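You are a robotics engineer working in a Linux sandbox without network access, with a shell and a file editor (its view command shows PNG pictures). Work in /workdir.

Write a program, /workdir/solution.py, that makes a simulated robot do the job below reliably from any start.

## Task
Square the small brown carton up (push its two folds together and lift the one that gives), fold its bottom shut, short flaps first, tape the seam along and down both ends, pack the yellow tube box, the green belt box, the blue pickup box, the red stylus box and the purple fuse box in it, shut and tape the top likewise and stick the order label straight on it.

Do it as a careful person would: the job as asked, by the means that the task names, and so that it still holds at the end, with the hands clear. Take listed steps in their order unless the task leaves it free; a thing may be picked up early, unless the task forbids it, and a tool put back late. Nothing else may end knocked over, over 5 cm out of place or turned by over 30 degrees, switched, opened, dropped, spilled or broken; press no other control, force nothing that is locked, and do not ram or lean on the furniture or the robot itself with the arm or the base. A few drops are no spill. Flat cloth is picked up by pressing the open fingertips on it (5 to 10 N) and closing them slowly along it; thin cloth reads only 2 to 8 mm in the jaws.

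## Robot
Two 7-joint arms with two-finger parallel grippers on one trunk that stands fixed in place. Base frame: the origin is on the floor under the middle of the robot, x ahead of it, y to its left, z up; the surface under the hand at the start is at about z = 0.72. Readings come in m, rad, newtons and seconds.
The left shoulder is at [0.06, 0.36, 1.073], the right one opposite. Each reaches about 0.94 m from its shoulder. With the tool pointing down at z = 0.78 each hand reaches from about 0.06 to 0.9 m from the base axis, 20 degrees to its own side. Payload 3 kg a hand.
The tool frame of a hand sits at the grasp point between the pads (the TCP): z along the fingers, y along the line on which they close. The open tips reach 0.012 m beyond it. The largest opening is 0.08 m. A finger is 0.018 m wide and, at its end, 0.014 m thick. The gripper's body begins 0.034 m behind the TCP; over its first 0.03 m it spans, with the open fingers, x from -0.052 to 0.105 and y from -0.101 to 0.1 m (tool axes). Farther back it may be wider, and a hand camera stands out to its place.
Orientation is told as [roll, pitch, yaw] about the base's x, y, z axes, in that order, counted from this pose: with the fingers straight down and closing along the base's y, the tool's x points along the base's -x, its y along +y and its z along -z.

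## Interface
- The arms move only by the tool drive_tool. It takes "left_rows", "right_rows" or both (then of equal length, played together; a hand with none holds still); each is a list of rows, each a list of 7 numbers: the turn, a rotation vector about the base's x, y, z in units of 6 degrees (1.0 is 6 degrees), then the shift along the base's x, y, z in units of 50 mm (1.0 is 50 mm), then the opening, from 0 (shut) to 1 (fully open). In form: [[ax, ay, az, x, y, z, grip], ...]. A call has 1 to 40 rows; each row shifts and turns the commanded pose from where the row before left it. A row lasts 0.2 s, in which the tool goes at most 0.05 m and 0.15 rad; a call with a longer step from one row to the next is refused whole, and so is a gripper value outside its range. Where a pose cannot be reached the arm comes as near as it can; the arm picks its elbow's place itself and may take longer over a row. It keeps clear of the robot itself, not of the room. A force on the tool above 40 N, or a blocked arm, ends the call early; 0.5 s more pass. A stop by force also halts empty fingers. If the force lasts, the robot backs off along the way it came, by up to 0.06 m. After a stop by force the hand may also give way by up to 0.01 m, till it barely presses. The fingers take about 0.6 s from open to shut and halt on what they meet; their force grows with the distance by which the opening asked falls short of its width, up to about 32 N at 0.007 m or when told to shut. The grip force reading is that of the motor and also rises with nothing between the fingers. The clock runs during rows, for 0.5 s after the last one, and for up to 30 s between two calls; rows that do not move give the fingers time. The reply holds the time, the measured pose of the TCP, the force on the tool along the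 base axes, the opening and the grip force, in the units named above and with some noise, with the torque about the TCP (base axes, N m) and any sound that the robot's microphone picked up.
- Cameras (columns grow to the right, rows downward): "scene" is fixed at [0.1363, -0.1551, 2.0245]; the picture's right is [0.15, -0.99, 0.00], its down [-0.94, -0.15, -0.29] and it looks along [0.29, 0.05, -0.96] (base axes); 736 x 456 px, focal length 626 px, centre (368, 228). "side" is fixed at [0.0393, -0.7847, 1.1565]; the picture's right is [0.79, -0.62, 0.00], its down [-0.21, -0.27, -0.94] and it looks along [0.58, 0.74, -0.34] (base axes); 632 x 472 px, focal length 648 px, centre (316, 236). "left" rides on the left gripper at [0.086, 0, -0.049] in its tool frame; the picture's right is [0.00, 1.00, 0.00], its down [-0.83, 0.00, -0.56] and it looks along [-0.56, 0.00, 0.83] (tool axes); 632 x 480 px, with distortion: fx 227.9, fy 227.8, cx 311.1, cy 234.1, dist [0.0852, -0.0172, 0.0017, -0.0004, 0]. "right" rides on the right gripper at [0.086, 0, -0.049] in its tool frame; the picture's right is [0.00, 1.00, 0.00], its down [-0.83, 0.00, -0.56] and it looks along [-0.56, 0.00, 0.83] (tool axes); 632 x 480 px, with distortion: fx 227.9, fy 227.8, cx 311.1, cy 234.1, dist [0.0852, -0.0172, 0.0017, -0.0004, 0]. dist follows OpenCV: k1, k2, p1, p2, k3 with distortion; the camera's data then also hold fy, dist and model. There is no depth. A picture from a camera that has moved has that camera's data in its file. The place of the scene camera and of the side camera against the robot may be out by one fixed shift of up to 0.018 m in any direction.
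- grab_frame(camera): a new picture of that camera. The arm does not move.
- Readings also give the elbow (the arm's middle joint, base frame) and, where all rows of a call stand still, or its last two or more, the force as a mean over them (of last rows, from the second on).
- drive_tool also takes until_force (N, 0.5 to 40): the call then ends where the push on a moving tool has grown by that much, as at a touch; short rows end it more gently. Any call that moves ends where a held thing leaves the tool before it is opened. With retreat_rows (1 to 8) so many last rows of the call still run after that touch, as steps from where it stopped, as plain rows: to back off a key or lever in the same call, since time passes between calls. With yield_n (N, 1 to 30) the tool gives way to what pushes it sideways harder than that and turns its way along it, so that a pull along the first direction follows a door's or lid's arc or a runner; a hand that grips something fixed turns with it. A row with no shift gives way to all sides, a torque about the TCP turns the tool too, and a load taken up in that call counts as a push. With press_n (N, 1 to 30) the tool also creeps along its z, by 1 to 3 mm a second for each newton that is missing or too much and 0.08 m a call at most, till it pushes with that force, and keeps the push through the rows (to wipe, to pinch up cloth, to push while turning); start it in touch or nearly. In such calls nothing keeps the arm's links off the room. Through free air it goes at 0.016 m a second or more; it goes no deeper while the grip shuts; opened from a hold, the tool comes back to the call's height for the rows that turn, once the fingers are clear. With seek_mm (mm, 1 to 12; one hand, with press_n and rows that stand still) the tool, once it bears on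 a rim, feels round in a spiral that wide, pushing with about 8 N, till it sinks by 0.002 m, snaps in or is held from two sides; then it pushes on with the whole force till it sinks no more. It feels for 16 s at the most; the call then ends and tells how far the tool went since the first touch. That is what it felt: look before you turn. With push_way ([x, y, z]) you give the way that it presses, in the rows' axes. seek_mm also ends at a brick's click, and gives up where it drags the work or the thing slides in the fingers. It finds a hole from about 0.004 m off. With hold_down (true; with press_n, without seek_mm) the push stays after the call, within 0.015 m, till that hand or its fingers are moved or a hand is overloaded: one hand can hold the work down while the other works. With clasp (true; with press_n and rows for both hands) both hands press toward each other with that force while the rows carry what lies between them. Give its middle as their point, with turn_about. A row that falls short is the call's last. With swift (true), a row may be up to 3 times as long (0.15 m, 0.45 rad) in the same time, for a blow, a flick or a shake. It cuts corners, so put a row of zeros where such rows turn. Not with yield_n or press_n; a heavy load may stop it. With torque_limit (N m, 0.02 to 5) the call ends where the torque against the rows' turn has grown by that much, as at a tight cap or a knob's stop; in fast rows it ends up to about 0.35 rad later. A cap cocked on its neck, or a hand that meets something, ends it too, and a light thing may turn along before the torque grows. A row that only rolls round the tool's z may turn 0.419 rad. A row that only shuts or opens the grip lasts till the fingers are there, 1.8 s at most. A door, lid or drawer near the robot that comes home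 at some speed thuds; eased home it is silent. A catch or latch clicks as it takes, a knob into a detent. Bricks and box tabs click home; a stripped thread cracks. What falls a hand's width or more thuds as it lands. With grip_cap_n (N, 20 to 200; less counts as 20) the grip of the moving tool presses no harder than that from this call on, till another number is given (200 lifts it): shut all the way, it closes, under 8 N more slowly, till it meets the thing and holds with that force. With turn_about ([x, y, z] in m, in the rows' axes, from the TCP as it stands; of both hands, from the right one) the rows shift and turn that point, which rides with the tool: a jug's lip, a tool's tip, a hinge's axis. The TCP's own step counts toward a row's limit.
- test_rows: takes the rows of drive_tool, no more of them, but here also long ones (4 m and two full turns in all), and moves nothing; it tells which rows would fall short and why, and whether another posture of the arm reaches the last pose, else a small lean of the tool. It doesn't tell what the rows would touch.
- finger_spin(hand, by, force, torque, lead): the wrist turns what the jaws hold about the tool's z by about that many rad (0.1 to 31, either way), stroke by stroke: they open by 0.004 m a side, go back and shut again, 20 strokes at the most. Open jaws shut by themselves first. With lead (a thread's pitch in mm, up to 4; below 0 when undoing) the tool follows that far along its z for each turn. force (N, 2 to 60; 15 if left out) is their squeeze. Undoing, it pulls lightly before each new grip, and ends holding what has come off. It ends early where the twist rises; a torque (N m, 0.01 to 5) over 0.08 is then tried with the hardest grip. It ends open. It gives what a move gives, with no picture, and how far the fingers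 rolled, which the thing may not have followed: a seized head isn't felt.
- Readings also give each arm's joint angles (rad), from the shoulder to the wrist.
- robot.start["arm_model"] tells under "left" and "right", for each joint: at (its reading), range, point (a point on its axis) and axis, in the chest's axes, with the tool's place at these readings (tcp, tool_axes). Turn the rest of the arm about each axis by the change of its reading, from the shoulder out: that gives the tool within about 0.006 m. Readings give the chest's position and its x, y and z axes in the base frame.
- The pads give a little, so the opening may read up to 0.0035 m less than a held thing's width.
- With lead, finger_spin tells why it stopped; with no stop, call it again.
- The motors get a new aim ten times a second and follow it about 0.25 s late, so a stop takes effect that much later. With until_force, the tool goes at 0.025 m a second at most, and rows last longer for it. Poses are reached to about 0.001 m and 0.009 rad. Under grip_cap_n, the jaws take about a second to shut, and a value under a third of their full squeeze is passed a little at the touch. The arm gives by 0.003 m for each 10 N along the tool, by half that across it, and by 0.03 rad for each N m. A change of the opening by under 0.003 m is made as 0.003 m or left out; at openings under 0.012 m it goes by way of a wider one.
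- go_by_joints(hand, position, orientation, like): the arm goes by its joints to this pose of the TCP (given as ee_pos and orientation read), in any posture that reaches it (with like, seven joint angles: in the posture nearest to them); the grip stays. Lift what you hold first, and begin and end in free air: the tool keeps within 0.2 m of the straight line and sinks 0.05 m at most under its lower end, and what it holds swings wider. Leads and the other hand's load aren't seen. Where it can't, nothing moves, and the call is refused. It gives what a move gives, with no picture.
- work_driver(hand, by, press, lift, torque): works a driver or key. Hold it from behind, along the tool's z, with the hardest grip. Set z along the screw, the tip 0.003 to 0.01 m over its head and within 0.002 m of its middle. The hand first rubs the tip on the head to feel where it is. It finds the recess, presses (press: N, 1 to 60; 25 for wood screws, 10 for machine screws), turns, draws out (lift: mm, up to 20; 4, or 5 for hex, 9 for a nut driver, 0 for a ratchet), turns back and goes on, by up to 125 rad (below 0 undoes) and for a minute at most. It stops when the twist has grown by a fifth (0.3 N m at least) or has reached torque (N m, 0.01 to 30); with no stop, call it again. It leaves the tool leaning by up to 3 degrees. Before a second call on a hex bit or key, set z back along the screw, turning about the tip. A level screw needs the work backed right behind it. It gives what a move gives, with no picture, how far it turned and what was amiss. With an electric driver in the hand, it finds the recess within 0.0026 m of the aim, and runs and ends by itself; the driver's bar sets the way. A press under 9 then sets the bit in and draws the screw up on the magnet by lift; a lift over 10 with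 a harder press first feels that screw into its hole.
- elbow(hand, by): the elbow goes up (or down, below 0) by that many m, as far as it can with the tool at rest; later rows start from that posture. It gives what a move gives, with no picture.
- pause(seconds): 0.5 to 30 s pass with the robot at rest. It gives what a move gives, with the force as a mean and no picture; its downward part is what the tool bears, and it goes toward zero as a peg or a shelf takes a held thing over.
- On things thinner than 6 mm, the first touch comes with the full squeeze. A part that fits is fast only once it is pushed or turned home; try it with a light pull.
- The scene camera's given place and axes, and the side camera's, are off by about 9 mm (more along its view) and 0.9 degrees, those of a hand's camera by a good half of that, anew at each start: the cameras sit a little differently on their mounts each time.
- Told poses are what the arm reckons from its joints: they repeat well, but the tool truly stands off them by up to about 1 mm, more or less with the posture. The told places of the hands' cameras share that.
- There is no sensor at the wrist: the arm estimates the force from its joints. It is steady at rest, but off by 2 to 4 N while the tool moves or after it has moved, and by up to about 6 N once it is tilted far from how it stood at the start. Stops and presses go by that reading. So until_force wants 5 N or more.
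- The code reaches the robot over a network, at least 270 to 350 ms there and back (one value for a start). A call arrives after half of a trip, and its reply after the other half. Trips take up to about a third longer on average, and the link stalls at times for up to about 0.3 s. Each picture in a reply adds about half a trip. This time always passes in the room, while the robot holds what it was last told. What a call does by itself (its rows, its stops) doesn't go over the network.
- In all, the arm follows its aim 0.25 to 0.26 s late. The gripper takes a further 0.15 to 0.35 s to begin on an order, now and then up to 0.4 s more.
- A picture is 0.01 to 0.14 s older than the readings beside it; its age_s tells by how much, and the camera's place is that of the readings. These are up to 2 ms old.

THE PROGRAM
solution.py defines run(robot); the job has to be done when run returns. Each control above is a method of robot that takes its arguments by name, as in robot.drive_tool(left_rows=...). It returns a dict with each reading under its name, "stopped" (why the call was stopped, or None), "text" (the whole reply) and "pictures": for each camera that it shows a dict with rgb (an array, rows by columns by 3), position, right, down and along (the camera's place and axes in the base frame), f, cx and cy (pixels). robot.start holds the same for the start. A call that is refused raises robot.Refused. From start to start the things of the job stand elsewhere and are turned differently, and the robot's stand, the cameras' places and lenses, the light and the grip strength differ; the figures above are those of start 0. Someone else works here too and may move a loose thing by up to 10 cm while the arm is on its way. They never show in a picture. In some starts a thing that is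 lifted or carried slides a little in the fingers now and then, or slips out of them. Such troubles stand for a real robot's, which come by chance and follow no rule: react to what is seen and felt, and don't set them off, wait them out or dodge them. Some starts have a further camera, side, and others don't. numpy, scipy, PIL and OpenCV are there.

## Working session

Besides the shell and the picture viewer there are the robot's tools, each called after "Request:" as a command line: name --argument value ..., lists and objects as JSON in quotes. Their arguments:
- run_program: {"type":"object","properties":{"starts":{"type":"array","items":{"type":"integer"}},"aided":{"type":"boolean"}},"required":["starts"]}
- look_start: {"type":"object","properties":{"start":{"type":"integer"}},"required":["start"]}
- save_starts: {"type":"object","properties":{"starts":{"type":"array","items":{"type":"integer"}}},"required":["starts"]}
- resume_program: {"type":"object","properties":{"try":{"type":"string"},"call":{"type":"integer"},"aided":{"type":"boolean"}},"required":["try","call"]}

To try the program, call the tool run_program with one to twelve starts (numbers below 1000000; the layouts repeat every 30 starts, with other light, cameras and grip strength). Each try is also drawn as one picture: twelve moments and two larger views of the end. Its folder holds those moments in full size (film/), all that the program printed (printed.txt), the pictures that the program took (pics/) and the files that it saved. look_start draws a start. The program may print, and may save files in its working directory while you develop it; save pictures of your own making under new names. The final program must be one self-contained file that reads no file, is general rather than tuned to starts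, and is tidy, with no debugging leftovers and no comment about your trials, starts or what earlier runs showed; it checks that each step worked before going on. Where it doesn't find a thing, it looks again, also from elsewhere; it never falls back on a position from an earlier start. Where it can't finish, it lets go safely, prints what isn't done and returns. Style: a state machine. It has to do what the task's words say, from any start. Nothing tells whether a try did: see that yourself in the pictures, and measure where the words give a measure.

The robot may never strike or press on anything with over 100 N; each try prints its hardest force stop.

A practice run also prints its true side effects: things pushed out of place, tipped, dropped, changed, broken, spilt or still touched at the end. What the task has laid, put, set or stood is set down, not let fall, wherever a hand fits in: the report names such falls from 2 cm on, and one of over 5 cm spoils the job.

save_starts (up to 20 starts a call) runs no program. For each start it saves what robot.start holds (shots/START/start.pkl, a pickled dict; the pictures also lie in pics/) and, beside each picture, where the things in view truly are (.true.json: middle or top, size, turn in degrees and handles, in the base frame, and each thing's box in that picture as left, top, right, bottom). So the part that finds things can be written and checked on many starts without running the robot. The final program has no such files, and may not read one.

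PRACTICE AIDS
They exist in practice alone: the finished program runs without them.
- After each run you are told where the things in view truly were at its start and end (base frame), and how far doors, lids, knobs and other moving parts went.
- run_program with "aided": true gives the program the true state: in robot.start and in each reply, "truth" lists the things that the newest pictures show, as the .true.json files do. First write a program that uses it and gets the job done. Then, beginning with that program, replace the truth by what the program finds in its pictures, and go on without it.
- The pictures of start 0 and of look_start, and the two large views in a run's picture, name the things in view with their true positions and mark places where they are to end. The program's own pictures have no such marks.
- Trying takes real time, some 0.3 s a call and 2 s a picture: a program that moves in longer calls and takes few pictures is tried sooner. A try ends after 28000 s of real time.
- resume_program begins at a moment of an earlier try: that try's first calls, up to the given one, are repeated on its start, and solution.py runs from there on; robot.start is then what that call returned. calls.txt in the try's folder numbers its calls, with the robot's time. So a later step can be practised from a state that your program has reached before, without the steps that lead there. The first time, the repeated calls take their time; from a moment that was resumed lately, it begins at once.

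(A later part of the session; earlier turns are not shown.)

```bash
cd /workdir && cat src/30_eyes.py
```

```text
# ---------------------------------------------------------------------------------------- eyes

MOUNT_SPREAD = [0.004, 0.004, 0.008, 0.007, 0.007, 0.007]


def hand_blocks(pose, opening):
    """The parts of a hand, a little too large."""
    hand = Block(pose.p, pose.R)
    return ([hand.part((0, side * (opening / 2 + 0.015), -0.011), (0.022, 0.034, 0.05))
             for side in (1, -1)]
            + [hand.part((0, 0, -0.085), (0.056, 0.21, 0.104)),
               hand.part((0.093, 0, -0.06), (0.04, 0.04, 0.04)),
               hand.part((0, 0, -0.2), (0.1, 0.1, 0.14))])


def card_mask(view):
    return np.minimum(ramp(view.warm, 0.03, 0.21), ramp(view.yellow, 0.07, 0.3))


def table_mask(view):
    return ramp(view.yellow - view.warm, 0.12, 0.32) * (view.warm < 0)


def colour_mask(view, colour):
    hue, tolerance, least = colour
    off = np.abs(wrap(np.degrees(np.arctan2(view.yellow, view.warm)) - hue))
    mask = (ramp(np.hypot(view.warm, view.yellow), 0.72 * least, 1.28 * least)
            * ramp(off, tolerance + 4, tolerance - 4))
    chroma = np.ptp(np.exp([view.light + view.warm, view.light, view.light - view.yellow]), axis=0)
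    peak = cv2.dilate(chroma * mask, np.ones((5, 5)))
    return mask * ramp(chroma / (peak + 1), 0.4, 0.6)       # without the blur round bright patches


def level_frame(x, y, yaw, z=BOARD_TOP):
    return Block(vec(x, y, z), rot(Z, yaw))


def plan(views, masks, middle, half, z, pitch):
    """A map of masks on a level plane, rows along x: their sum and how many views show each cell."""
    xs, ys = (np.arange(-h, h + pitch / 2, pitch) for h in half)
    points = np.stack(np.broadcast_arrays(middle[0] + xs[:, None], middle[1] + ys, z), -1)
    shown = [view.shows(points) for view in views]
    total = sum(sample(mask, view.project(points)) * seen
                for view, mask, seen in zip(views, masks, shown))
    return points, total, sum(shown)


def dense_places(views, masks, middle, half, z, window, least):
    """The places on a level plane around which the masks are strong, the strongest first."""
    points, total, count = plan(views, masks, middle, half, z, 0.004)
    density = cv2.blur((total / np.maximum(count, 1)).astype(np.float32),
                       tuple(round(side / 0.004) for side in window[::-1]))
    places = []
    while density.max() > least and len(places) < 4:
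        places.append(points.reshape(-1, 3)[density.argmax()])
        density[np.linalg.norm(points - places[-1], axis=-1) < 0.08] = 0
    return places


def colour_cast(views, board):
    """The tint that the grey board has in one camera's views."""
    spots = np.array([board.point(x, y, 0) for x in np.linspace(-0.15, 0.15, 30)
                      for y in np.linspace(-0.37, 0.37, 70)])
    tints = np.hstack([[sample(channel, view.project(spots[view.shows(spots)]))
                        for channel in (view.warm, view.yellow)] for view in views]).T
    cast = np.zeros(2)
    for limit in (0.22, 0.12, 0.08):
        grey = np.linalg.norm(tints - cast, axis=1) < limit
        cast = np.median(tints[grey], axis=0) if grey.any() else cast
    return cast


def region(view, block):
    """A mask of the part of a picture that a block would fill."""
    outline = cv2.convexHull(np.clip(view.project(block.corners()), -999, 9999).astype(np.int32))
    return cv2.fillConvexPoly(np.zeros(view.light.shape, np.uint8), outline, 1)


def hull_of(mask, more=0.0):
    """The filled hull of a mask's larger patches and of what adjoins them in another, or None."""
    count, patches = cv2.connectedComponents((np.maximum(mask, more) > 0.4).astype(np.uint8))
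    weights = np.bincount(patches.ravel(), (mask > 0.8).ravel(), count)
    if weights.max() < 15:
        return None
    pixels = cv2.findNonZero((weights > 0.03 * weights.max())[patches].astype(np.uint8))
    hull = cv2.fillConvexPoly(np.zeros(mask.shape, np.uint8), cv2.convexHull(pixels), 1)
    return cv2.GaussianBlur(hull.astype(np.float32), (0, 0), 0.6)


def box_hulls(views, masks, space, glare):
    """The views that show a box within a space, each with its hull; glare counts if asked for."""
    hulls = []
    for view, mask in zip(views, masks):
        if view.shows(space.p[None])[0]:
            inside = region(view, space)
            bright = view.light > np.median(view.light[inside > 0]) + 0.3
            hull = hull_of(mask * inside, glare * inside * bright * (1 - card_mask(view)))
            if hull is not None:
                hulls.append((view, hull))
    return hulls


def coverage(view, mask, points):
    """How much more of a mask than of its background lies within the hull of some points."""
    hull = cv2.convexHull(np.clip(view.project(points), -999, 9999).astype(np.float32) / 4)
    small = mask[::4, ::4]
    inside = cv2.fillConvexPoly(np.zeros(small.shape, np.uint8), hull.round().astype(np.int32), 1)
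    return (small[inside > 0] - 0.5).sum()


def flap_evidence(views, masks, carton):
    """How well the pictures show the edges of the flaps in work, and card between those edges."""
    panels = carton.panels()
    flaps, walls = panels[1::3], panels[::3]
    grid = np.array(list(itertools.product(np.linspace(-0.42, 0.42, 10), [0], (-0.1, 0.15, 0.4))))
    faces = np.vstack([flap.p + (grid * flap.size) @ flap.R.T for flap in flaps])
    level = np.repeat(np.abs(carton.flaps) > FOLDED, len(grid))
    evidence = 0.0
    for view, mask in zip(views, masks):
        _, pixels, normals = contours(view, flaps, walls, free=False)
        spots = pixels[:, None] + normals[:, None] * np.arange(-3, 4)[:, None]
        profiles = np.array([sample(c, spots) for c in (view.light, view.warm, view.yellow)])
        jumps = np.abs(profiles[..., 2:] - profiles[..., :-2]).sum(axis=0).max(axis=-1)
        evidence += (ramp(jumps, 0.06, 0.25) * sample(mask, spots[:, 0]) - 0.6).sum()
        shown = view.shows(faces + unit(view.p - carton.middle) * 0.008, flaps + walls)
        pixels = view.project(faces[shown])
        light = sample(view.light, pixels)
        dark = level[shown] * ramp(light.max(initial=0) - light, 0.9, 1.4)
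        evidence += (sample(mask, pixels) - 1 - dark).sum()
    return evidence


def fit_carton(views, masks, guess, reaches):
    """The support for the carton that fits best near a guess, and that carton."""
    def carton(n):
        return Carton(guess.posture, *n[:4], tuple(n[4:]))

    def scene(n):
        panels = carton(n).panels()
        return [(view, mask, panels) for view, mask in zip(views, masks)]

    spread = [10] + [0.1] * 4 if guess.posture == "lying" else [1.5] + [4] * 4
    numbers, support = fit(scene, [guess.x, guess.y, guess.yaw, guess.skew, *guess.flaps],
                           [0.02, 0.02, 8] + spread, reaches)
    return support, carton(numbers)


def with_flaps_seen(views, masks, carton):
    """The carton with each flap at the angle that the pictures bear out best."""
    flaps = list(carton.flaps)
    for k in (2, 3, 0, 1):
        if k < 2 and min(flaps[2:]) > FOLDED:       # hidden under the long flaps
            flaps[k] = 90
            continue

        def evidence(angle):
            turned = replace(carton, flaps=(*flaps[:k], angle, *flaps[k + 1:]))
            return flap_evidence(views, masks, turned) - min(10, abs(angle - flaps[k]) / 3)

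        flaps[k] = max(range(-102 if k >= 2 else -30, 91, 4), key=evidence)
    return replace(carton, flaps=tuple(flaps))


def measure_carton(views, masks, guess, flaps_known=False):
    _, carton = fit_carton(views, masks, guess, (30, 20, 12, 8, 5, 3))
    if carton.posture in ("inverted", "upright") and not flaps_known:
        carton = with_flaps_seen(views, masks, carton)
    return fit_carton(views, masks, carton, (6, 4, 3, 2))


def carton_guesses(views, masks, expected, board):
    """For each way that the carton may lie, the place on the board where it covers most card."""
    kinds = [Carton("lying", 0, 0, 0, skew) for skew in (88, 60, 30, 0)]
    kinds += [expected if posture == expected.posture else Carton(posture, 0, 0, 100)
              for posture in ("inverted", "on end", "upright")]
    places = [board.point(x, y, 0) * vec(1, 1, 0)
              for x in np.arange(-0.15, 0.16, 0.03) for y in np.arange(-0.24, 0.31, 0.03)]
    for kind in kinds:
        guesses = []
        for yaw in kind.yaw + np.arange(-90, 90, 15):
            shape = replace(kind, x=0, y=0, yaw=yaw)
            points = np.vstack([panel.corners() for panel in shape.panels()])
            guesses += [(sum(coverage(view, mask, points + place) for view, mask in zip(views, masks)),
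                         replace(shape, x=place[0], y=place[1])) for place in places]
        yield max(guesses, key=FIRST)[1]


def fit_box(hulls, guess, floor, tilt):
    """The box that fits best near a guess, with its lowest corner on a floor, and its support."""
    def box(n):
        R = turn(n[2:]) @ guess.R
        height = (np.hypot(R[2], 0.02) - 0.02 * (1 - R[2] ** 2)) @ guess.size / 2
        return Block(vec(n[0], n[1], floor + height), R, guess.size)

    numbers, support = fit(lambda n: [(view, hull, [box(n)]) for view, hull in hulls],
                           [*guess.p[:2], 0, 0, 0], [0.02, 0.02, tilt, tilt, 0.6],
                           (16, 12, 8, 6, 4, 3, 2, 2))
    return support, box(numbers)


def measure_box(hulls, size, board):
    """The box that fills some hulls and lies on a given face, level or tilted, and its support."""
    view, hull = max(hulls, key=lambda pair: pair[1].sum())
    place = view.ground(np.argwhere(hull > 0.5).mean(axis=0)[::-1], BOARD_TOP + size[2] / 2)
    off_board = replace(furniture(board)[0], size=BOARD_SIZE + Z).distance(place)
    floors = [BOARD_TOP] * int(off_board < 0.015) + [TABLE_TOP] * int(off_board > -0.015)
    support, level = max((fit_box(hulls, Block(place, rot(Z, yaw), size), floor, 1e-4)
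                          for yaw in range(0, 180, 30) for floor in floors), key=FIRST)
    tilted_support, tilted = max(
        (fit_box(hulls, replace(level, R=rot(azimuth(angle), 16) @ level.R), floors[-1], 0.25)
         for angle in range(0, 360, 90)), key=FIRST)
    doubt = 0.03 if -0.015 < off_board < 0.06 else 0.25     # boxes tilt over the board's edge
    return max((support, level), (tilted_support - doubt, tilted), key=FIRST)


def fit_gun(views, guess, spread, reaches):
    """The gun that fits best near a guess, and its support; the spread is in its own axes."""
    def gun(n):
        return Block(guess.point(*n[:3]), guess.R @ turn(n[3:]))

    masks = [colour_mask(view, RED) for view in views]
    numbers, support = fit(lambda n: [(view, mask, gun_parts(gun(n)))
                                      for view, mask in zip(views, masks)],
                           np.zeros(6), spread, reaches)
    return support, gun(numbers)


def fit_label(views, guess):
    """The white label that lies near a guess, or None."""
    hulls = []
    for view in views:
        inside = region(view, guess.part((0, 0, 0), (0.13, 0.1, 0.01))) > 0
        if inside.any():
            white = (ramp(view.light - np.percentile(view.light[inside], 90), -0.32, -0.12)
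                     * ramp(np.hypot(view.warm, view.yellow), 0.3, 0.2))
            hulls += [(view, hull) for hull in [hull_of(white * inside)] if hull is not None]

    def label(n):
        return replace(guess, p=guess.p + vec(*n[:2], 0), R=rot(Z, n[2]) @ guess.R)

    if not hulls:
        return None
    numbers, support = fit(lambda n: [(view, hull, [label(n)]) for view, hull in hulls],
                           np.zeros(3), [0.02, 0.02, 15])
    Eyes.label_support = support
    return label(numbers) if support > 0.6 else None


def tape_contrast(view, carton, near, up):
    """How much the middle of the carton differs from both its sides at a place along the seam."""
    across = azimuth(carton.yaw - carton.skew)
    way = Z if up < 0 else carton.near
    points = np.array([[carton.point(0, near, up) + across * (left + side) + way * ahead
                        for side in np.linspace(-0.008, 0.008, 5)
                        for ahead in np.linspace(-0.006, 0.006, 5)] for left in (-0.043, 0, 0.043)])
    if not view.shows(points + unit(view.p - points[1, 12]) * 0.01, carton.panels()).all():
        return 0.0
    shades = np.array([np.median(sample(channel, view.project(points)), axis=1)
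                       for channel in (view.warm, view.yellow / 2, view.light / 4)])
    return np.linalg.norm(shades @ vec(-0.5, 1, -0.5))


class Eyes:
    """Finds things with the two hand cameras."""

    def __init__(self, arms):
        self.arms = arms
        self.mounts = {hand: np.zeros(6) for hand in HANDS}
        self.casts = {hand: np.zeros(2) for hand in HANDS}

    def look(self, *hands):
        screens = [block for hand in HANDS
                   for block in hand_blocks(self.arms.pose(hand), self.arms.width(hand))]
        views = []
        for hand in hands:
            picture = self.arms.robot.grab_frame(camera=hand)["pictures"][hand]
            smooth = cv2.GaussianBlur(np.asarray(picture["rgb"], np.float32), (0, 0), 0.7)
            red, green, blue = cv2.split(np.log(smooth + 4))
            lens = np.array([[picture["f"], 0, picture["cx"]],
                             [0, picture.get("fy", picture["f"]), picture["cy"]], [0, 0, 1]])
            axes = frame(vec(*picture["along"]), vec(*picture["right"]))
            view = View(hand, vec(*picture["position"]), axes, lens,
                        vec(*picture.get("dist", [0] * 5)), green, red - green, green - blue, screens)
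            views.append(view.corrected(self.mounts[hand], self.casts[hand]))
        return views

    def find_board(self, views):
        """Roughly: the board is a patch that is not green, with green table all round it."""
        masks = [ramp(-view.warm, 0.07, 0.13) * (view.yellow > 0.1) for view in views]
        points, total, count = plan(views, masks, (0.55, -0.1), (0.5, 0.8), BOARD_TOP, 0.005)
        green = np.where(count > 0, total / np.maximum(count, 1) - 0.5, 0).astype(np.float32)
        cells = np.stack(np.meshgrid(np.arange(-60, 61), np.arange(-95, 96), [0], indexing="ij"), -1)
        best, board = 0.25, None
        for yaw in range(-24, 25, 2):
            gap = Block(np.zeros(3), rot(Z, yaw), BOARD_SIZE + Z).distance(cells[:, :, 0] * 0.005)
            kernel = (np.sign(gap) * (np.abs(gap) < 0.02)).astype(np.float32)
            match = cv2.filter2D(green, -1, 2 * kernel / np.abs(kernel).sum(),
                                 borderType=cv2.BORDER_CONSTANT)
            if match.max() > best:
                best = match.max()
                board = level_frame(*points.reshape(-1, 3)[match.argmax(), :2], yaw)
        return board

    def calibrate(self, views, board):
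        """Find the cameras' errors, the board and the flat carton, so that all views agree.

        Returns the corrected views, the board and the carton.
        """
        casts = {hand: colour_cast([view for view in views if view.hand == hand], board)
                 for hand in HANDS}
        views = [view.corrected(cast=casts[view.hand]) for view in views]
        boards, cards = [1 - table_mask(view) for view in views], [card_mask(view) for view in views]
        places = dense_places(views, cards, board.p, (0.3, 0.4), BOARD_TOP + 0.007, (0.22, 0.335), 0.5)
        if not places:
            raise Trouble("the carton is not in sight")

        def remounted(n):
            return [view.corrected(n[:6] if view.hand == "left" else n[6:12]) for view in views]

        def scene(n):
            slab, panels = furniture(level_frame(*n[12:15]))[:1], Carton("lying", *n[15:], 88).panels()
            return ([(view, mask, slab) for view, mask in zip(remounted(n), boards)]
                    + [(view, mask, panels) for view, mask in zip(remounted(n), cards)])

        yaw = bearing(board.R[:, 0])
        n, self.support = fit(scene, [0] * 12 + [*board.p[:2], yaw, *places[0][:2], yaw],
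                         MOUNT_SPREAD * 2 + [0.02, 0.02, 3] * 2, (14, 10, 6, 4, 3, 2, 2))
        if self.support < 0.5:
            raise Trouble("the views do not agree on the board and the carton")
        for hand, mount in zip(HANDS, (n[:6], n[6:12])):
            self.mounts[hand] += mount
            self.casts[hand] += casts[hand]
        return remounted(n), level_frame(*n[12:15]), Carton("lying", *n[15:], 88)

    def find_carton(self, views, expected, board, flaps_known=False):
        masks = [card_mask(view) for view in views]
        fits = [measure_carton(views, masks, expected, flaps_known)]
        if fits[0][0] < 0.5:
            for guess in carton_guesses(views, masks, expected, board):
                support, carton = measure_carton(views, masks, guess)
                fits.append((support - 0.1 * (carton.posture != expected.posture), carton))
        self.fits = [round(float(f[0]), 2) for f in fits]
        self.support, carton = max(fits, key=FIRST)
        return carton if self.support > 0.4 else None

    def find_box(self, views, name, board, expected=None):
        """A box, with its z axis upward and its other axes as near as can be to the expected."""
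        item = ITEMS[name]
        masks = [colour_mask(view, item.colour) for view in views]
        places = dense_places(views, masks, board.point(0.03, 0.19, 0), (0.27, 0.4),
                              BOARD_TOP + 0.015, (0.044, 0.044), 0.04)
        side = 1.6 * max(item.size) + 0.03
        best, box = 0.35, None
        for place, face, glare in itertools.product(places, range(3), (False, True)):
            doubt = 0.12 * (face > 0) + 0.05 * glare        # boxes mostly lie on their usual face
            hulls = best + doubt < 0.85 and box_hulls(
                views, masks, Block(place, np.eye(3), vec(side, side, 0.05)), glare)
            if hulls:
                support, found = measure_box(hulls, np.roll(item.size, face), board)
                self.fits.append(round(float(support), 2))
                if support - doubt > best:
                    best, box = support - doubt, found
        self.support = best
        if box is None or expected is None:
            return box
        turns = [Block(box.p, box.R @ rot(Z, 90 * k), box.size[[k % 2, 1 - k % 2, 2]]) for k in range(4)]
        return min(turns, key=lambda other: np.abs(other.corners() - expected.corners()).sum())

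    def find_gun(self, views, board):
        """The frame of the tape gun, if it lies with its hub upward."""
        masks = [colour_mask(view, RED) for view in views]
        top = BOARD_TOP + GUN_HEIGHT + HUB[2]
        fits = []
        for hub in dense_places(views, masks, board.point(0, -0.2, 0), (0.25, 0.4), top,
                                (0.052, 0.052), 0.6):
            def redness(gun):
                points = np.array([gun.point(x, 0, -0.005) for x in np.linspace(0, 0.12, 12)])
                return sum(sample(mask, view.project(points)).sum() for view, mask in zip(views, masks))

            guess = max((Block(hub - rot(Z, yaw) @ HUB, rot(Z, yaw)) for yaw in range(0, 360, 3)),
                        key=redness)
            reaches = (16, 10, 6, 4, 3, 2, 2)
            fits.append(fit_gun(views, guess, [0.01, 0.01, 1e-4, 1e-4, 1e-4, 0.1], reaches))
            support, gun = fit_gun(views, guess, [0.01, 0.01, 0.01, 0.15, 0.15, 0.1], reaches)
            fits.append((support - 0.15, gun))
        self.support, gun = max(fits, key=FIRST, default=(0, None))
        return gun if self.support > 0.65 else None

    def find_gun_in_hand(self):
        """The frame of the gun in the right hand, in that hand's axes."""
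        hand = self.arms.pose("right")
        views = [replace(view, screens=[]) for view in self.look("right")]
        self.support, gun = fit_gun(views, Block(hand.p, hand.R @ downward(-X).T),
                               [0.01, 0.002, 0.003, 0.01, 0.1, 0.01], (60, 40, 24, 16, 10, 6, 4, 3))
        return Block((gun.p - hand.p) @ hand.R, hand.R.T @ gun.R) if self.support > 0.3 else None

    def find_label(self, views, board):
        return fit_label(views, board.part((0.063, -0.208, 0.075), LABEL_SIZE))

    def shows_inside(self, views, carton, name):
        """Whether a box's colour shows within the carton."""
        bottom = Block(carton.point(0, 0, -0.05), rot(Z, carton.yaw), vec(0.11, 0.19, 0.05))
        self.count = [cv2.erode(colour_mask(view, ITEMS[name].colour) * region(view, bottom),
                                np.ones((3, 3))).sum() for view in views]
        return max(self.count) > 10

    def taped(self, views, carton):
        """Whether tape shows all along the seam and down both ends."""
        wall = LENGTH / 2 + CARD
        places = [(-wall, -0.022), *((near, 0.002) for near in (-0.075, -0.025, 0.025, 0.075)),
                  (wall, -0.022)]
        self.contrast = [max(tape_contrast(view, carton, *place) for view in views) for place in places]
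        return min(self.contrast) > 0.055

    def labelled(self, views, carton):
        """Whether the label lies on the carton's top, in line with its edges."""
        R = rot(Z, carton.yaw - 90)
        label = fit_label(views, Block(carton.point(0.036, 0, 0.003), R, LABEL_SIZE))
        self.label = label
        return label is not None and abs(wrap(bearing(label.R[:, 0]) - carton.yaw, 90)) < 8
```

```bash
cd /workdir && cat src/40_grasps.py src/50_paths.py
```

```text
# -------------------------------------------------------------------------------------- grasps

LEFT_SHOULDER = vec(0.06, 0.36, 1.073)
SPARE_OPENING = 0.018


def surface_points(middle, size, spacing=0.012):
    """Points all over a block that lies along the axes."""
    grids = [np.linspace(-s / 2, s / 2, max(2, int(s / spacing) + 1)) for s in size]
    points = np.array(list(itertools.product(*grids)))
    return points[np.isclose(np.abs(points), np.divide(size, 2)).any(axis=1)] + middle


HAND_POINTS = np.vstack([
    surface_points((0, 0, -0.05), (0.042, 0.204, 0.032)),
    surface_points((0, 0, -0.1), (0.06, 0.204, 0.068), 0.02),
    surface_points((-0.041, 0, -0.062), (0.022, 0.04, 0.048)),
    surface_points((0.093, 0, -0.06), (0.036, 0.036, 0.036)),
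    surface_points((0, 0, -0.2), (0.1, 0.1, 0.14), 0.03)])
FINGER_POINTS = np.vstack([surface_points((0, 0.007, 0), (0.018, 0.014, 0.024), 0.007),
                           surface_points((0, 0.0135, -0.023), (0.018, 0.027, 0.022), 0.009)])


def clearance(pose, obstacles):
    """How far the hand stays from the obstacles, at a pose and on its way there and away."""
    finger = FINGER_POINTS + Y * pose.opening / 2
    points = np.vstack([HAND_POINTS, finger, finger * vec(1, -1, 1)]) @ pose.R.T
    places = (pose, pose.back(0.025), pose.back(0.06), pose + Z * 0.03)
    points = np.vstack([points + place.p for place in places])
    return min(block.distance(points).min() for block in obstacles)


def stretch(pose):
    """How far from the shoulder the left wrist has to be for a pose."""
    wrist = pose.back(0.207).p - LEFT_SHOULDER
    along = wrist @ pose.R[:, 2]
    return math.hypot(along, np.linalg.norm(wrist - along * pose.R[:, 2]) - 0.088)


def effort(pose, obstacles):
    """How awkward a pose is for the left hand, or None if it cannot be taken."""
    twist = abs(heading("left", pose.R) + 60 - bearing(pose.p - LEFT_SHOULDER))
    if twist > 150 or max(stretch(pose), stretch(pose + Z * 0.1)) > 0.705:
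        return None
    room = clearance(pose, obstacles)
    if room < 0.002:
        return None
    return twist / 180 + max(0, stretch(pose) - 0.66) * 20 + max(0, 0.008 - room) * 200


def topside(box):
    """The same box with its axes renamed so that z points upward."""
    up = int(np.argmax(np.abs(box.R[2])))
    order = [(up + 1) % 3, (up + 2) % 3, up]
    flip = np.sign(box.R[2, up])
    return Block(box.p, box.R[:, order] * vec(flip, 1, flip), box.size[order])


@dataclass
class Grip:
    """A way to hold a box, told in the box's own axes so that it holds wherever the box is.

    With a roll or a yaw the jaws meet the box askew and straighten it as they shut.
    """
    quarter_turns: int
    depth: float
    offset: float = 0.0     # of the fingers from the box's middle, toward the camera
    pitch: float = 0.0
    roll: float = 0.0
    yaw: float = 0.0

    def width(self, box):
        return box.size[1 - self.quarter_turns % 2]

    def oddness(self):
        return (abs(self.offset) * 20 - self.depth * 120 + abs(self.pitch) / 40 + abs(self.roll) / 12
                + abs(self.yaw) / 15)

    def pose(self, box):
        width, (s, c) = self.width(box), sincos(abs(self.yaw))
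        depth = self.depth + width / 2 * sincos(abs(self.roll))[0]
        R = box.R @ downward(azimuth(90 * self.quarter_turns + self.yaw))
        point = box.point(0, 0, box.size[2] / 2 - depth) + R[:, 0] * self.offset
        R = R @ rot(Y, self.pitch) @ rot(X, self.roll)
        return tip(point, R, (width + 2 * FINGER_EDGE * s) / c + SPARE_OPENING)


def packing_reach(item):
    """Where along the seam the hand goes for an item, clear of both standing short flaps."""
    return math.copysign(np.clip(abs(item.near), 0.017, 0.043), item.near)


def packing_grips(box, item):
    """The grips with which a box can go straight into its place."""
    if abs(box.size[2] - item.size[2]) > 0.002:
        return []
    depth = 0.012 if item.base else 0.007 + (item.size[2] - 0.026) / 2
    offset = abs(item.near) - abs(packing_reach(item))
    grips = [Grip(k, depth, offset) for k in range(4)]
    return [grip for grip in grips if abs(grip.width(box) - item.size[1]) < 0.002]


def moving_grips(box):
    """All grips with which a box can be put somewhere else."""
    grips = [Grip(k, depth, end * (box.size[k % 2] / 2 - 0.014), pitch, roll, yaw)
             for k, depth, end, pitch, roll, yaw in itertools.product(
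                 range(4), (0.014, 0.009), (0, -1, 1), (0, -18, 18, -35, 35, -50, 50),
                 range(-30, 31, 10), (0, -13, 13))]
    return [grip for grip in grips if grip.pose(box).opening <= OPEN]


def ranked(grips, box, obstacles):
    """The best grips that the left hand can take, the easiest first."""
    near = [block for block in obstacles if block.distance(box.p) < 0.25]
    costs = ((effort(grip.pose(box), near), grip) for grip in sorted(grips, key=Grip.oddness))
    costs = ((cost + grip.oddness(), grip) for cost, grip in costs if cost is not None)
    return [grip for _, grip in sorted(itertools.islice(costs, 40), key=FIRST)]


# --------------------------------------------------------------------------------------- paths

def lookout(carton, side, distance=0.15):
    """The pose from which the hand on one side (1 left, -1 right) sees the whole carton."""
    point = carton.point(side * distance)
    point[2] = max(0.98, 2 * carton.middle[2] - BOARD_TOP + (0.135 if carton.posture == "inverted"
                                                             else 0.2))
    return Pose(point, downward(carton.left * side, 20 + (distance - 0.15) * 60), OPEN)


def carried(pose, start, end, R=np.eye(3), **how):
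    """The pose of a hand that has taken a point of what it holds elsewhere and turned it by R."""
    return Pose(end + R @ (pose.p - start), R @ pose.R, **how)


def squaring_paths(carton):
    """Both hands push the folds together, the right one lifts its fold and bends it past square.

    Card springs back, so the fold is held well beyond the square for a while.
    """
    Q, begin = rot(Z, carton.yaw), max(2.0, 90 - carton.skew)
    fold = vec(carton.x, carton.y, BOARD_TOP) - Q @ Y * (LENGTH + WIDTH * sincos(begin)[1]) / 2

    def squeeze(angle):
        return np.interp(angle, [5, 10, 20, 40, 70], [0.0105, 0.007, 0.004, 0.002, 0.001])

    def pusher(angle, push):
        lean, z = np.clip(angle - 16, 0, 42), np.interp(angle, [20, 50], [0.0025, 0.0035])
        s, c = sincos(lean)
        heel = min(2 * FINGER_EDGE, (0.0065 - z) / max(s, 1e-6)) * c
        y = LENGTH + WIDTH * sincos(angle)[1] + heel - push
        return tip(fold + Q @ vec(0, y, z), Q @ downward(-Y, -lean), SHUT, x=-FINGER_EDGE)

    def pad(y, z, roll):
        R = Q @ rot(X, roll) @ downward(-X)
        return tip(fold + Q @ vec(-0.015, y, CARD + z), R, OPEN, y=-OPEN / 2)

    def lifter(angle, push):
        y = push - np.interp(angle, [2, 70], [0, 0.002])
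        return pad(y, WIDTH * sincos(angle)[0] - 0.0017, 12)

    def bender(angle, up):
        s, c = sincos(angle)
        return pad(WIDTH * (sincos(max(73, begin + 3))[1] - c), WIDTH * s + up, 3)

    left, right = ([pose + Z * 0.1, pose + Z * 0.012, pose.but(speed=0.02)]
                   for pose in (pusher(begin, -0.005), lifter(begin, -0.005)))
    for angle in [begin] + [a for a in (5, 8, 12, 16, 20, 25, 30, 40, 50, 60, 70) if a > begin]:
        speed = GENTLE if angle == begin else 0.03
        left.append(pusher(angle, squeeze(angle)).but(speed=speed, wait=0.4 * (angle == begin)))
        right.append(lifter(angle, squeeze(angle)).but(speed=speed))
    last, first = left[-1].but(wait=0, speed=FAST), max(76, begin + 6)
    left += [last + Q @ vec(0, y, z) for y, z in ((0.005, 0), (0.014, 0.01), (0.03, 0.04),
                                                  (0.06, 0.09), (0.08, 0.16))]
    right += [bender(first, -0.005).but(speed=0.015, wait=0.4),
              bender(first + 4, -0.0055).but(speed=GENTLE), bender(92, -0.006).but(speed=0.06)]
    right += [bender(angle, up).but(speed=SLOW)
              for angle, up in ((102, -0.005), (112, -0.004), (124, -0.003))]
    right += [bender(133, -0.002).but(speed=GENTLE, wait=4.0)]
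    right += [bender(angle, up).but(speed=SLOW) for angle, up in (
        (125, 0.002), (110, 0.004), (100, 0.008), (90, 0.02), (85, 0.05))]
    return left, right


def short_flap_path(carton, side, end, peak, hold):
    """Fingertips drag a short flap (end 1 near, -1 far) inward by its edge and on past level."""
    along = azimuth(carton.yaw - carton.skew) * side
    inward = -end * side * np.cross(Z, along)
    hinge = carton.point(0, end * SHORT_HINGE, -SHORT_DROP) + along * 0.03
    begin = carton.flaps[(1 - end) // 2]

    def at(reach, up, **how):
        return tip(hinge + inward * reach + Z * up, downward(along, -12), SHUT, **how)

    def arc(angle, **how):
        s, c = sincos(angle)
        if angle > 90:
            return at(0.048 * s + 0.014, 0.048 * c + 0.002, **how)
        press = np.interp(angle, [40, 70], [0.003, 0])
        return at(FLAP * s - 0.006, FLAP * c + 0.002 - press, **how)

    path = [arc(begin) + Z * 0.04, arc(begin) + Z * 0.011, arc(begin, speed=GENTLE)]
    path += [arc(angle, speed=0.09) for angle in range(-15, 106, 15) if begin + 5 < angle < peak]
    return path + [arc(peak, speed=0.09, wait=hold), arc(100, speed=SLOW), arc(90, speed=SLOW),
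                   at(0.058, 0.03, speed=0.15), at(0.058, 0.105)]


def long_flap_push(carton, side, angle, near, radius=0.056, gap=0.0, speed=SLOW):
    """The pose in which a hand leans on the outside of a long flap that stands at this angle."""
    outward, (s, c) = carton.left * side, sincos(angle)
    lean = np.interp(angle, [0, 45], [35, 42])
    way, normal, R = Z * c - outward * s, outward * c + Z * s, downward(outward, lean)
    hinge = carton.point(side * LONG_HINGE, near)
    if angle < -lean:       # the flap's edge rests on the side of the fingers
        if side < 0:        # turned, so that the low camera keeps off the label feeder
            R = rot(Z, np.interp(angle, [-70, -36], [min(0, 82 - carton.yaw), 0])) @ R
        point = hinge + way * FLAP + normal * 0.002 + outward * gap + R[:, 2] * (FLAP - radius)
        leading = -0.014 * np.sign(round(R[:, 1] @ outward, 3))
        return tip(point, R, SHUT, x=-FINGER_EDGE, y=leading, speed=speed)
    edge = -FINGER_EDGE if angle < 90 - lean else FINGER_EDGE
    return tip(hinge + way * radius + normal * (0.002 + gap), R, 0.028, x=edge, speed=speed)


def sweeping_path(carton, side, end, near):
    """A hand comes in behind a long flap and sweeps it up to an angle; near(angle) tells where."""
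    begin = max(-100, carton.flaps[2 + (1 - side) // 2] - 22)
    start = long_flap_push(carton, side, begin, near(begin), gap=0.012 if begin < -50 else 0.004)
    angles = [a for a in (-100, -85, -70, -55, -36, -20, 0, 20, 40) if begin <= a < end] + [end]
    return ([(start + carton.left * side * 0.03 + Z * 0.1).but(speed=FAST),
             (start + carton.left * side * 0.015 + Z * 0.04).but(speed=0.15), start.but(speed=0.08)]
            + [long_flap_push(carton, side, angle, near(angle)) for angle in angles])


def long_flap_drag(carton, side, angle, down=0.0, speed=0.07):
    """Fingertips on the edge of a long flap: dragging it so does not topple an empty carton."""
    s, c = sincos(angle)
    inward = -carton.left * side
    down += np.interp(angle, [0, 20, 45, 70], [0.0055, 0.005, 0.003, 0])
    hinge = carton.point(side * LONG_HINGE, 0.075 if side > 0 else -0.045, -down)
    if side > 0:
        point = hinge + inward * 0.069 * s + Z * (0.069 * c + 0.002 * s)
        return tip(point, downward(carton.near, 10), SHUT, x=FINGER_EDGE, speed=speed)
    R = downward(-inward, np.interp(angle, [0, 45], [22, 42]))
    if angle < 48:
        return tip(hinge + 0.069 * (inward * s + Z * c), R, SHUT, x=-0.002, speed=speed)
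    point = hinge + 0.058 * (inward * s + Z * c) + 0.002 * (Z * s - inward * c)
    return tip(point, R, SHUT, x=FINGER_EDGE, speed=speed)


def dragging_path(carton, side, end):
    """A hand comes down on the edge of a long flap and drags it inward to an angle."""
    begin = min(45, carton.flaps[2 + (1 - side) // 2])
    start = long_flap_drag(carton, side, begin, speed=GENTLE)
    return ([(start + carton.left * side * 0.03 + Z * 0.06).but(speed=FAST),
             (start + Z * 0.03).but(speed=0.15), (start + Z * 0.014).but(speed=0.08),
             start.but(wait=0.2)]
            + [long_flap_drag(carton, side, angle) for angle in (8, 15, 30, 45, 60, 75, 90)
               if begin < angle <= end])


def seam_pin(carton, angle, up=0.0, **how):
    """The left hand with one finger on the left long flap; at 90 degrees it pins both flaps."""
    s, c = sincos(angle)
    opening = np.interp(angle, [0, 60], [OPEN, 0.048])
    point = carton.point(LONG_HINGE - 0.045 * s + 0.002 * c - opening / 2, 0.078,
                         0.045 * c + 0.002 * s + up)
    return tip(point, downward(carton.near, 10), opening, x=FINGER_EDGE, **how)


def side_pin(carton, up, **how):
    """The left hand on the shut carton, clear of the gun's way."""
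    return tip(carton.point(0.052, 0, 0.002 + up), downward(carton.left, 45), OPEN, x=FINGER_EDGE,
               **how)


def spreading_path(carton, side):
    """A hand reaches into the carton and bends a long flap far outward, so that it stays level."""
    outward = carton.left * side

    def at(angle, gap=0.0, up=0.0, **how):
        s, c = sincos(angle)
        lean = np.interp(angle, [10, 70], [25, 10])
        radius = np.interp(angle, [0, 45], [0.053, 0.045])
        point = (carton.point(side * LONG_HINGE, 0.02, up) + radius * (outward * s + Z * c)
                 + (0.002 + gap) * (Z * s - outward * c))
        edge = FINGER_EDGE if angle < 90 + lean else -FINGER_EDGE
        return tip(point, downward(outward, lean), SHUT, x=edge, **how)

    begin = min(0, -carton.flaps[2 + (1 - side) // 2])
    return ([at(0, -0.06, 0.1), at(begin, 0.016, 0.05), at(begin, 0.016, speed=SLOW)]
            + [at(angle, speed=0.09) for angle in (begin, 15, 30, 45, 60, 80, 99, 101, 120, 135)]
            + [at(147, speed=0.09, wait=4.0), at(120, speed=0.15), at(101, speed=0.15),
               at(99, 0.01, speed=0.15), at(99, 0.04, speed=0.15), at(99, 0.04, 0.1)])


ROLLER = vec(0.17, 0.0345, 0.015)      # the axle of the gun's roller, in the tool's axes
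END_WALL = LENGTH / 2 + CARD + 0.012    # where that axle is when the roller touches an end


def gun_lifting(grasp):
    """The hand raises the gun's handle while the board bears its head, till it hangs steeply.

    Lifted level, the gun would swivel between the pads.
    """
    path = []
    for angle in (4, 10, 18, 27, 35):
        s, c = sincos(angle)
        path.append(Pose(grasp.p + Z * (0.178 * s + 0.044 * (c - 1)), grasp.R @ rot(Y, -angle),
                         speed=SLOW))
    return path


def gun_pose(carton, slide, near, up, slope, speed=0.05, wait=0.0):
    """The right hand with the gun's roller at a place over the seam and its handle at a slope."""
    s, c = sincos(slope)
    R = frame(carton.left, -(carton.near * c + Z * s))
    R = rot(Z, -carton.skew * np.interp(up, [-0.01, 0.005], [1, 0])) @ R   # flat on the end walls
    return Pose(carton.point(0, near, up + 0.002) - R @ (ROLLER + slide), R, None, speed, wait)
```

```bash
cd /workdir && sed -n 1,330p src/60_job.py
```

```text
# ----------------------------------------------------------------------------------------- job

SQUARE_UP, FOLD_BOTTOM, TAPE_BOTTOM, PACK, FOLD_TOP, TAPE_TOP, STOW_GUN, STICK_LABEL = STEPS = (
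    "square the carton up", "fold its bottom shut", "tape its bottom", "pack the boxes",
    "fold its top shut", "tape its top", "put the tape gun back", "stick the label on")
TRIES = {"assess": 60, "pack": 14, "clear": 6, "fold_short": 7, "fold_long": 7, "tape": 7,
         "inspect_tape": 9, "stow_gun": 5}
OTHER_TRIES = 4


class Job:
    """The state machine: each state is a method that returns the name of the next one."""

    def __init__(self, robot):
        self.arms = Arms(robot)
        self.eyes = Eyes(self.arms)
        self.board = self.carton = None
        self.boxes = {}         # where the boxes outside the carton were last seen
        self.packed = []
        self.done = set()
        self.strips = Counter()     # of tape, by the carton's posture
        self.inspected = set()      # the postures in which taping is over
        self.gun_home = None        # the grasp on the gun where it first lay
        self.gun_taken = None       # how it lay in the right hand when that shut on it
        self.gun_slide = None       # how far its roller has moved since, while the hand holds it
        self.visits = Counter()

    def run(self, state):
        while state != "finished":
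            self.visits[state] += 1
            if self.visits[state] > TRIES.get(state, OTHER_TRIES):
                print(f"Giving up: '{state}' did not succeed.")
                break
            try:
                state = getattr(self, state)()
            except Trouble as trouble:
                print(f"In '{state}': {trouble}")
                self.withdraw()
                state = "assess" if self.carton else "survey"
        missing = [step for step in STEPS if step not in self.done]
        if missing:
            self.withdraw()
            print("Not done: " + "; ".join(missing) + ".")
        else:
            print("The carton is packed, taped and labelled.")

    # Looking

    def survey(self):
        """Find the board, calibrate the hand cameras on it, and find the carton and the boxes."""
        arms, eyes = self.arms, self.eyes
        elsewhere = vec(0.04, 0, 0.03) * (self.visits["survey"] - 1)
        arms.travel(*(Pose(vec(0.44, y, 1.06) + elsewhere, downward(-X), OPEN) for y in (0.14, -0.32)))
        views = eyes.look(*HANDS)
        board = eyes.find_board(views)
        if board is None:
            raise Trouble("the board is not in sight")
        middle = Carton("lying", *board.point(-0.02, 0.04, 0)[:2], 0, 88)
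        arms.travel(lookout(middle, 1), lookout(middle, -1))
        views += eyes.look(*HANDS)
        arms.travel(Pose(board.point(-0.06, 0.25, 0.24), downward(-X), OPEN),
                    Pose(board.point(-0.09, -0.19, 0.25), downward(-X), OPEN))
        views += eyes.look(*HANDS)
        views, self.board, self.carton = eyes.calibrate(views, board)
        for name in ITEMS:
            self.boxes[name] = eyes.find_box(views, name, self.board)
        return self.next_step()

    def assess(self):
        """Look at the carton from both sides and choose what to do with it."""
        for distance, up in ((0.15, 0.0), (0.22, 0.06), (0.14, 0.14)):
            self.arms.travel(*(lookout(self.carton, side, distance) + Z * up for side in (1, -1)))
            carton = self.eyes.find_carton(self.eyes.look(*HANDS), self.carton, self.board)
            if carton:
                self.carton = carton
                return self.next_step()
        raise Trouble("the carton is not in sight")

    def see_carton(self, *cameras, flaps_known=False):
        """Measure the carton again from where the hands are."""
        views = self.eyes.look(*cameras)
        carton = self.eyes.find_carton(views, self.carton, self.board, flaps_known)
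        if carton is None or carton.posture != self.carton.posture:
            raise Trouble("the carton does not stand as it should")
        self.carton = carton
        return views

    def next_step(self):
        carton = self.carton
        short, long = carton.flaps[:2], carton.flaps[2:]
        if carton.posture == "lying":
            if any(box is None or self.in_the_way(box) for box in self.boxes.values()):
                return "clear"
            if abs(carton.skew) > 14:
                return "square"
            self.done.add(SQUARE_UP)
            return "stand"
        if carton.posture == "on end":
            return "set_upright"
        upright = carton.posture == "upright"
        if min(long) > FOLDED:
            self.done.add(FOLD_TOP if upright else FOLD_BOTTOM)
            if carton.posture not in self.inspected:
                return "inspect_tape"
            if STOW_GUN not in self.done and self.visits["stow_gun"] < (5 if upright else 2):
                return "stow_gun"
            return "label" if upright else "tip_over"
        if upright and len(self.packed) < len(ITEMS):
            return "spread" if max(long) > -60 else "pack"
        return "fold_short" if min(short) < 50 else "fold_long"

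    def withdraw(self):
        """Let go safely and take both hands up."""
        arms = self.arms
        for attempt in (self.return_gun, lambda: self.raise_hand("left"),
                        lambda: self.raise_hand("right")):
            try:
                attempt()
            except Trouble as trouble:
                print(f"While withdrawing: {trouble}")
        arms.settle(*HANDS)

    def raise_hand(self, hand):
        pose = self.arms.aim[hand]
        free = pose.but(opening=min(OPEN, self.arms.width(hand) + 0.01), wait=0.2)
        clear = free.back(0.05).but(speed=SLOW, wait=0)
        above = clear.at_height(max(1.05, clear.p[2])).but(speed=FAST)
        self.arms.move(**{hand: [free, clear, above, above.but(R=downward(-X))]}, grip_cap_n=200)

    # Erecting

    def workplace(self, posture):
        """The carton at the place on the board where both arms get at it best."""
        x, y = self.board.p[:2]
        low = posture == "upright"      # a low carton has to be farther from the leaflet
        ahead = np.interp(x, [0.46, 0.51, 0.61], [-0.054, -0.055, -0.055] if low
                          else [-0.02, -0.042, -0.055])
        left = np.clip(np.interp(x, [0.51, 0.66], [0.04, -0.04]) - y, 0.02, 0.08)
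        x, y, _ = self.board.point(ahead, left, 0)
        yaw = np.interp(x + 0.15 * y, [0.44, 0.555, 0.605], [121, 97, 88])
        return Carton(posture, x, y, yaw)

    def square(self):
        left, right = squaring_paths(self.carton)
        self.arms.move(left[:3], right[:3])
        self.arms.move(left[3:], right[3:])
        shift = self.carton.left * WIDTH * (0.245 - sincos(self.carton.skew)[0] / 2)
        self.carton = replace(self.carton, x=self.carton.x + shift[0], y=self.carton.y + shift[1],
                              skew=5.0)
        return "assess"

    def pinch(self, path):
        """Follow a path with the left hand and shut it on a flap."""
        self.arms.move(path + [path[-1].but(opening=SHUT, wait=0.4)])
        if not 0.0015 < self.arms.width("left") < 0.006:
            raise Trouble("the flap is not between the fingers")

    def stand(self):
        """Take the lying carton by its upper bottom flap and stand it on its head."""
        carton, goal = self.carton, self.workplace("inverted")
        goal.yaw += 4       # folding the short flaps turns it back
        start, R = carton.middle, carton.R
        s, c = sincos(carton.skew)
        grasp = Pose(start + R @ vec(WIDTH / 2 * c + CARD / 2, -WIDTH / 2 * s, HEIGHT / 2 + 0.048),
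                     frame(-R[:, 2], R[:, 1]), 0.048)
        over = Pose(grasp.p + vec(-0.07, 0, 0.1), rot(R[:, 1], 45) @ grasp.R, 0.048)
        self.arms.move([Pose(over.p + vec(0.05, 0.1, 0.06), downward(-X), 0.048)],
                       [lookout(goal, -1, 0.3)])
        self.arms.unwind("left", over + Z * 0.03, ELBOW_AHEAD)
        self.pinch([grasp.back(0.05), grasp.but(speed=0.08)])

        def held(pitch, share, z, **how):
            Q = rot(Z, (goal.yaw - carton.yaw) * share) @ rot(R[:, 1], pitch)
            place = start + (goal.middle - start) * min(1, pitch / 90)
            return carried(grasp, start, vec(place[0], place[1], z), Q, **how)

        low = goal.middle[2]
        down = held(90, 1, low, speed=GENTLE)
        self.arms.move([held(0, 0, start[2] + 0.04, speed=SLOW), held(20, 0.05, 0.88),
                        held(45, 0.15, 0.89), held(70, 0.3, 0.88), held(90, 0.45, 0.868),
                        held(90, 1, 0.865), held(90, 1, low + 0.012, speed=SLOW), down,
                        down.but(opening=0.032, wait=0.2), (down + Z * 0.07).but(speed=0.15)])
        self.carton = replace(goal, skew=carton.skew)
        return "assess"

    def tip_over(self):
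        """Tilt the taped carton away, pinch the flap that rises, and lay the carton on its end."""
        arms, carton, tilt = self.arms, self.carton, 27
        left, near = carton.left, carton.near
        foot = vec(carton.x, carton.y, BOARD_TOP)
        edge, Q = foot - near * 0.099, rot(left, tilt)

        def pressing(angle, press, **how):
            point = edge + rot(left, angle) @ (near * 0.028 - left * 0.01 + Z * (0.157 - press))
            return tip(point, downward(-near), 0.048, x=-FINGER_EDGE, **how)

        grasp = Pose(edge + Q @ near * 0.196 + left * LONG_HINGE - near * 0.028 - Z * 0.011,
                     frame(-near, Z), 0.032)
        over = Pose(grasp.p + near * 0.06 + Z * 0.15, rot(left, 45) @ grasp.R, 0.032)
        arms.move([Pose(over.p + Z * 0.07 + left * 0.05, downward(azimuth(carton.yaw - 45))), over,
                   grasp.back(0.08) + Z * 0.03, grasp.back(0.08)],
                  [None, pressing(0, -0.12) - left * 0.1, pressing(0, -0.06)])
        arms.move(right=[pressing(0, -0.012, speed=0.08, wait=0.2)])
        arms.settle("right")
        arms.move(right=[pressing(0, 0.004, speed=GENTLE, wait=0.2)])
        arms.move(right=[pressing(angle, 0.004, speed=0.06) for angle in (3, 6, 10, 15, 20, 24, tilt)])
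        self.pinch([grasp.back(0.04).but(speed=0.15), grasp.but(speed=0.06)])
        goal = self.workplace("on end")
        start = edge + Q @ (foot + Z * 0.0785 - edge)
        end = goal.middle

        def held(angle, place, **how):
            share = (angle - tilt) / (90 - tilt)
            R = rot(Z, wrap(goal.yaw - carton.yaw) * share) @ rot(left, angle - tilt)
            return carried(grasp, start, place, R, **how)

        down = held(90, end, speed=GENTLE)
        arms.move([None, None, held(tilt, start + Z * 0.02), held(60, end + Z * 0.055),
                   held(90, end + Z * 0.03), held(90, end + Z * 0.012), down,
                   down.but(opening=0.032, wait=0.2), down.back(0.06).but(speed=0.15)],
                  [pressing(tilt, 0) + Z * 0.05 - left * 0.02, lookout(carton, -1, 0.3)])
        x, y, _ = end - goal.near * 0.0335
        self.carton = replace(goal, x=x, y=y, skew=-carton.skew)
        return "set_upright"

    def set_upright(self):
        """Pinch a top flap of the carton that lies on its end and stand it on its bottom."""
        carton, goal = self.carton, self.workplace("upright")
        left, near = carton.left, carton.near
        start, end = carton.middle + near * 0.0335, goal.middle + Z * 0.0335
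        grasp = Pose(start + near * 0.063 + left * LONG_HINGE + Z * 0.019,
                     rot(left, 10) @ frame(-near, Z), 0.048)

        def held(angle, place, **how):
            R = rot(Z, wrap(goal.yaw - carton.yaw) * angle / 90) @ rot(left, angle)
            return carried(grasp, start, place, R, **how)

        self.pinch([carried(grasp.back(0.065), start, start + Z * 0.06, rot(left, 20),
                            opening=0.048), grasp.back(0.055), grasp.but(speed=0.08)])
        down = held(90, end, speed=GENTLE)
        self.arms.move([held(0, start + Z * 0.04), held(45, (start + end) / 2 + Z * 0.063),
                        held(90, end + Z * 0.055), held(90, end + Z * 0.012), down,
                        down.but(opening=0.024, wait=0.2), down.back(0.1).but(speed=0.15)])
        self.carton = replace(goal, skew=carton.skew)
        return "assess"

    # Flaps

    def fold_short(self):
        carton = self.carton
        peak, hold = (106, 3.0) if carton.posture == "upright" else (120, 1.0)
        side = 1 if carton.y > -0.1 or carton.x < 0.54 else -1
        worker, other = HANDS[::side]
        self.arms.move(**{other: [lookout(carton, -side, 0.28)]})
        for end, angle in ((-1, carton.flaps[1]), (1, carton.flaps[0])):
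            if angle < 50:
                self.arms.move(**{worker: short_flap_path(carton, side, end, peak, hold)})
        self.carton = replace(carton, flaps=(62, 62) + carton.flaps[2:])
        return "assess"

    def fold_long(self):
        """Fold the long flaps over the short ones, one hand always holding down what is shut."""
        arms, carton = self.arms, self.carton
        left, upright = carton.left, carton.posture == "upright"
        if upright:
            rising = sweeping_path(carton, -1, 58, lambda angle: np.interp(
                angle, [-70, -20, 30], [0.05, 0, -0.048]))
            shutting = [long_flap_push(carton, -1, angle, -0.048, 0.052) for angle in (72, 86)]
            shutting.append(long_flap_push(carton, -1, 90, -0.048, 0.052, -0.004, GENTLE))
            pinning = sweeping_path(carton, 1, 60, lambda angle: -0.03)
            pinning += [long_flap_push(carton, 1, 30, -0.03, gap=0.02, speed=FAST),
                        Pose(carton.point(0.17, 0.05, 0.13), downward(azimuth(carton.yaw + 45), 5)),
                        seam_pin(carton, -25, 0.06) + left * 0.02, seam_pin(carton, -25, 0.04),
                        seam_pin(carton, -25, 0.004, speed=SLOW)]
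            pinning += [seam_pin(carton, angle, speed=SLOW) for angle in (0, 20, 40, 60, 75, 87)]
            pinning.append(seam_pin(carton, 90, -0.007, speed=GENTLE))
        else:
            rising = dragging_path(carton, -1, 60)
            shutting = [long_flap_drag(carton, -1, angle) for angle in (75, 88)]
            pinning = dragging_path(carton, 1, 90) + [long_flap_drag(carton, 1, 90, 0.0065, GENTLE)]
        hold = tip(carton.point(0.029, 0, 0.001 - SHORT_DROP), downward(left, 12), OPEN,
                   x=FINGER_EDGE, speed=0.08)
        arms.move([(hold + Z * 0.1).but(speed=FAST), (hold + Z * 0.04).but(speed=0.15), hold], rising)
        arms.move([(hold + Z * 0.04 + left * 0.005).but(speed=FAST),
                   (hold + Z * 0.1 + left * 0.05).but(speed=FAST)], [None, None] + shutting)
        arms.move(pinning)
        lifted = (shutting[-1] + Z * 0.03 - left * 0.01).but(speed=SLOW)
        arms.move(right=[lifted, (lifted + Z * 0.09 - left * 0.12).but(speed=FAST),
                         lookout(carton, -1, 0.2)])
        arms.settle("right")
        self.carton = replace(carton, flaps=(90, 90, 90, 90))
        self.see_carton("right")
        if min(self.carton.flaps[2:]) < FOLDED:
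            raise Trouble("the long flaps are not shut")
        self.done.add(FOLD_TOP if upright else FOLD_BOTTOM)
        return "tape"

    def spread(self):
        carton = self.carton
        self.arms.move(spreading_path(carton, 1), spreading_path(carton, -1))
        self.carton = replace(carton, flaps=carton.flaps[:2] + (-85, -85))
        return "assess"

    # Tape

    def search_gun(self):
        """Look for the gun, from one place after another; returns the grasp on it."""
        for x, y, z in ((-0.03, -0.3, 0.22), (-0.1, -0.22, 0.27), (0.02, -0.22, 0.27),
                        (-0.1, -0.4, 0.27)):
            self.arms.travel(right=Pose(self.board.point(x, y, z), downward(-X), OPEN))
            gun = self.eyes.find_gun(self.eyes.look("right"), self.board)
            if gun:
                grasp = Pose(gun.p, gun.R @ downward(-X))
                self.gun_home = self.gun_home or grasp
                return grasp
        raise Trouble("the tape gun is not in sight")

    def take_gun(self, grasp):
        """Grip the handle with a finger against the roll, which braces the gun in the hand."""
        arms, grasp = self.arms, grasp.but(opening=0.044)
        behind, grasp = grasp - grasp.R[:, 0] * 0.008, grasp + grasp.R[:, 0] * 0.001
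        self.done.discard(STOW_GUN)
        arms.move(right=[behind + Z * 0.1, behind + Z * 0.02, behind.but(speed=0.04),
                         grasp.but(speed=GENTLE), grasp.but(opening=SHUT, wait=0.4)])
        self.gun_taken = self.eyes.find_gun_in_hand()
        if self.gun_taken is None or abs(arms.width("right") - 0.022) > 0.004:
            raise Trouble("the gun's handle is not between the fingers")
        self.gun_slide = np.zeros(3)
        lifting = gun_lifting(grasp)
        arms.move(right=lifting + [lifting[-1].at_height(1.0) + X * 0.02, self.gun_beside()])
```

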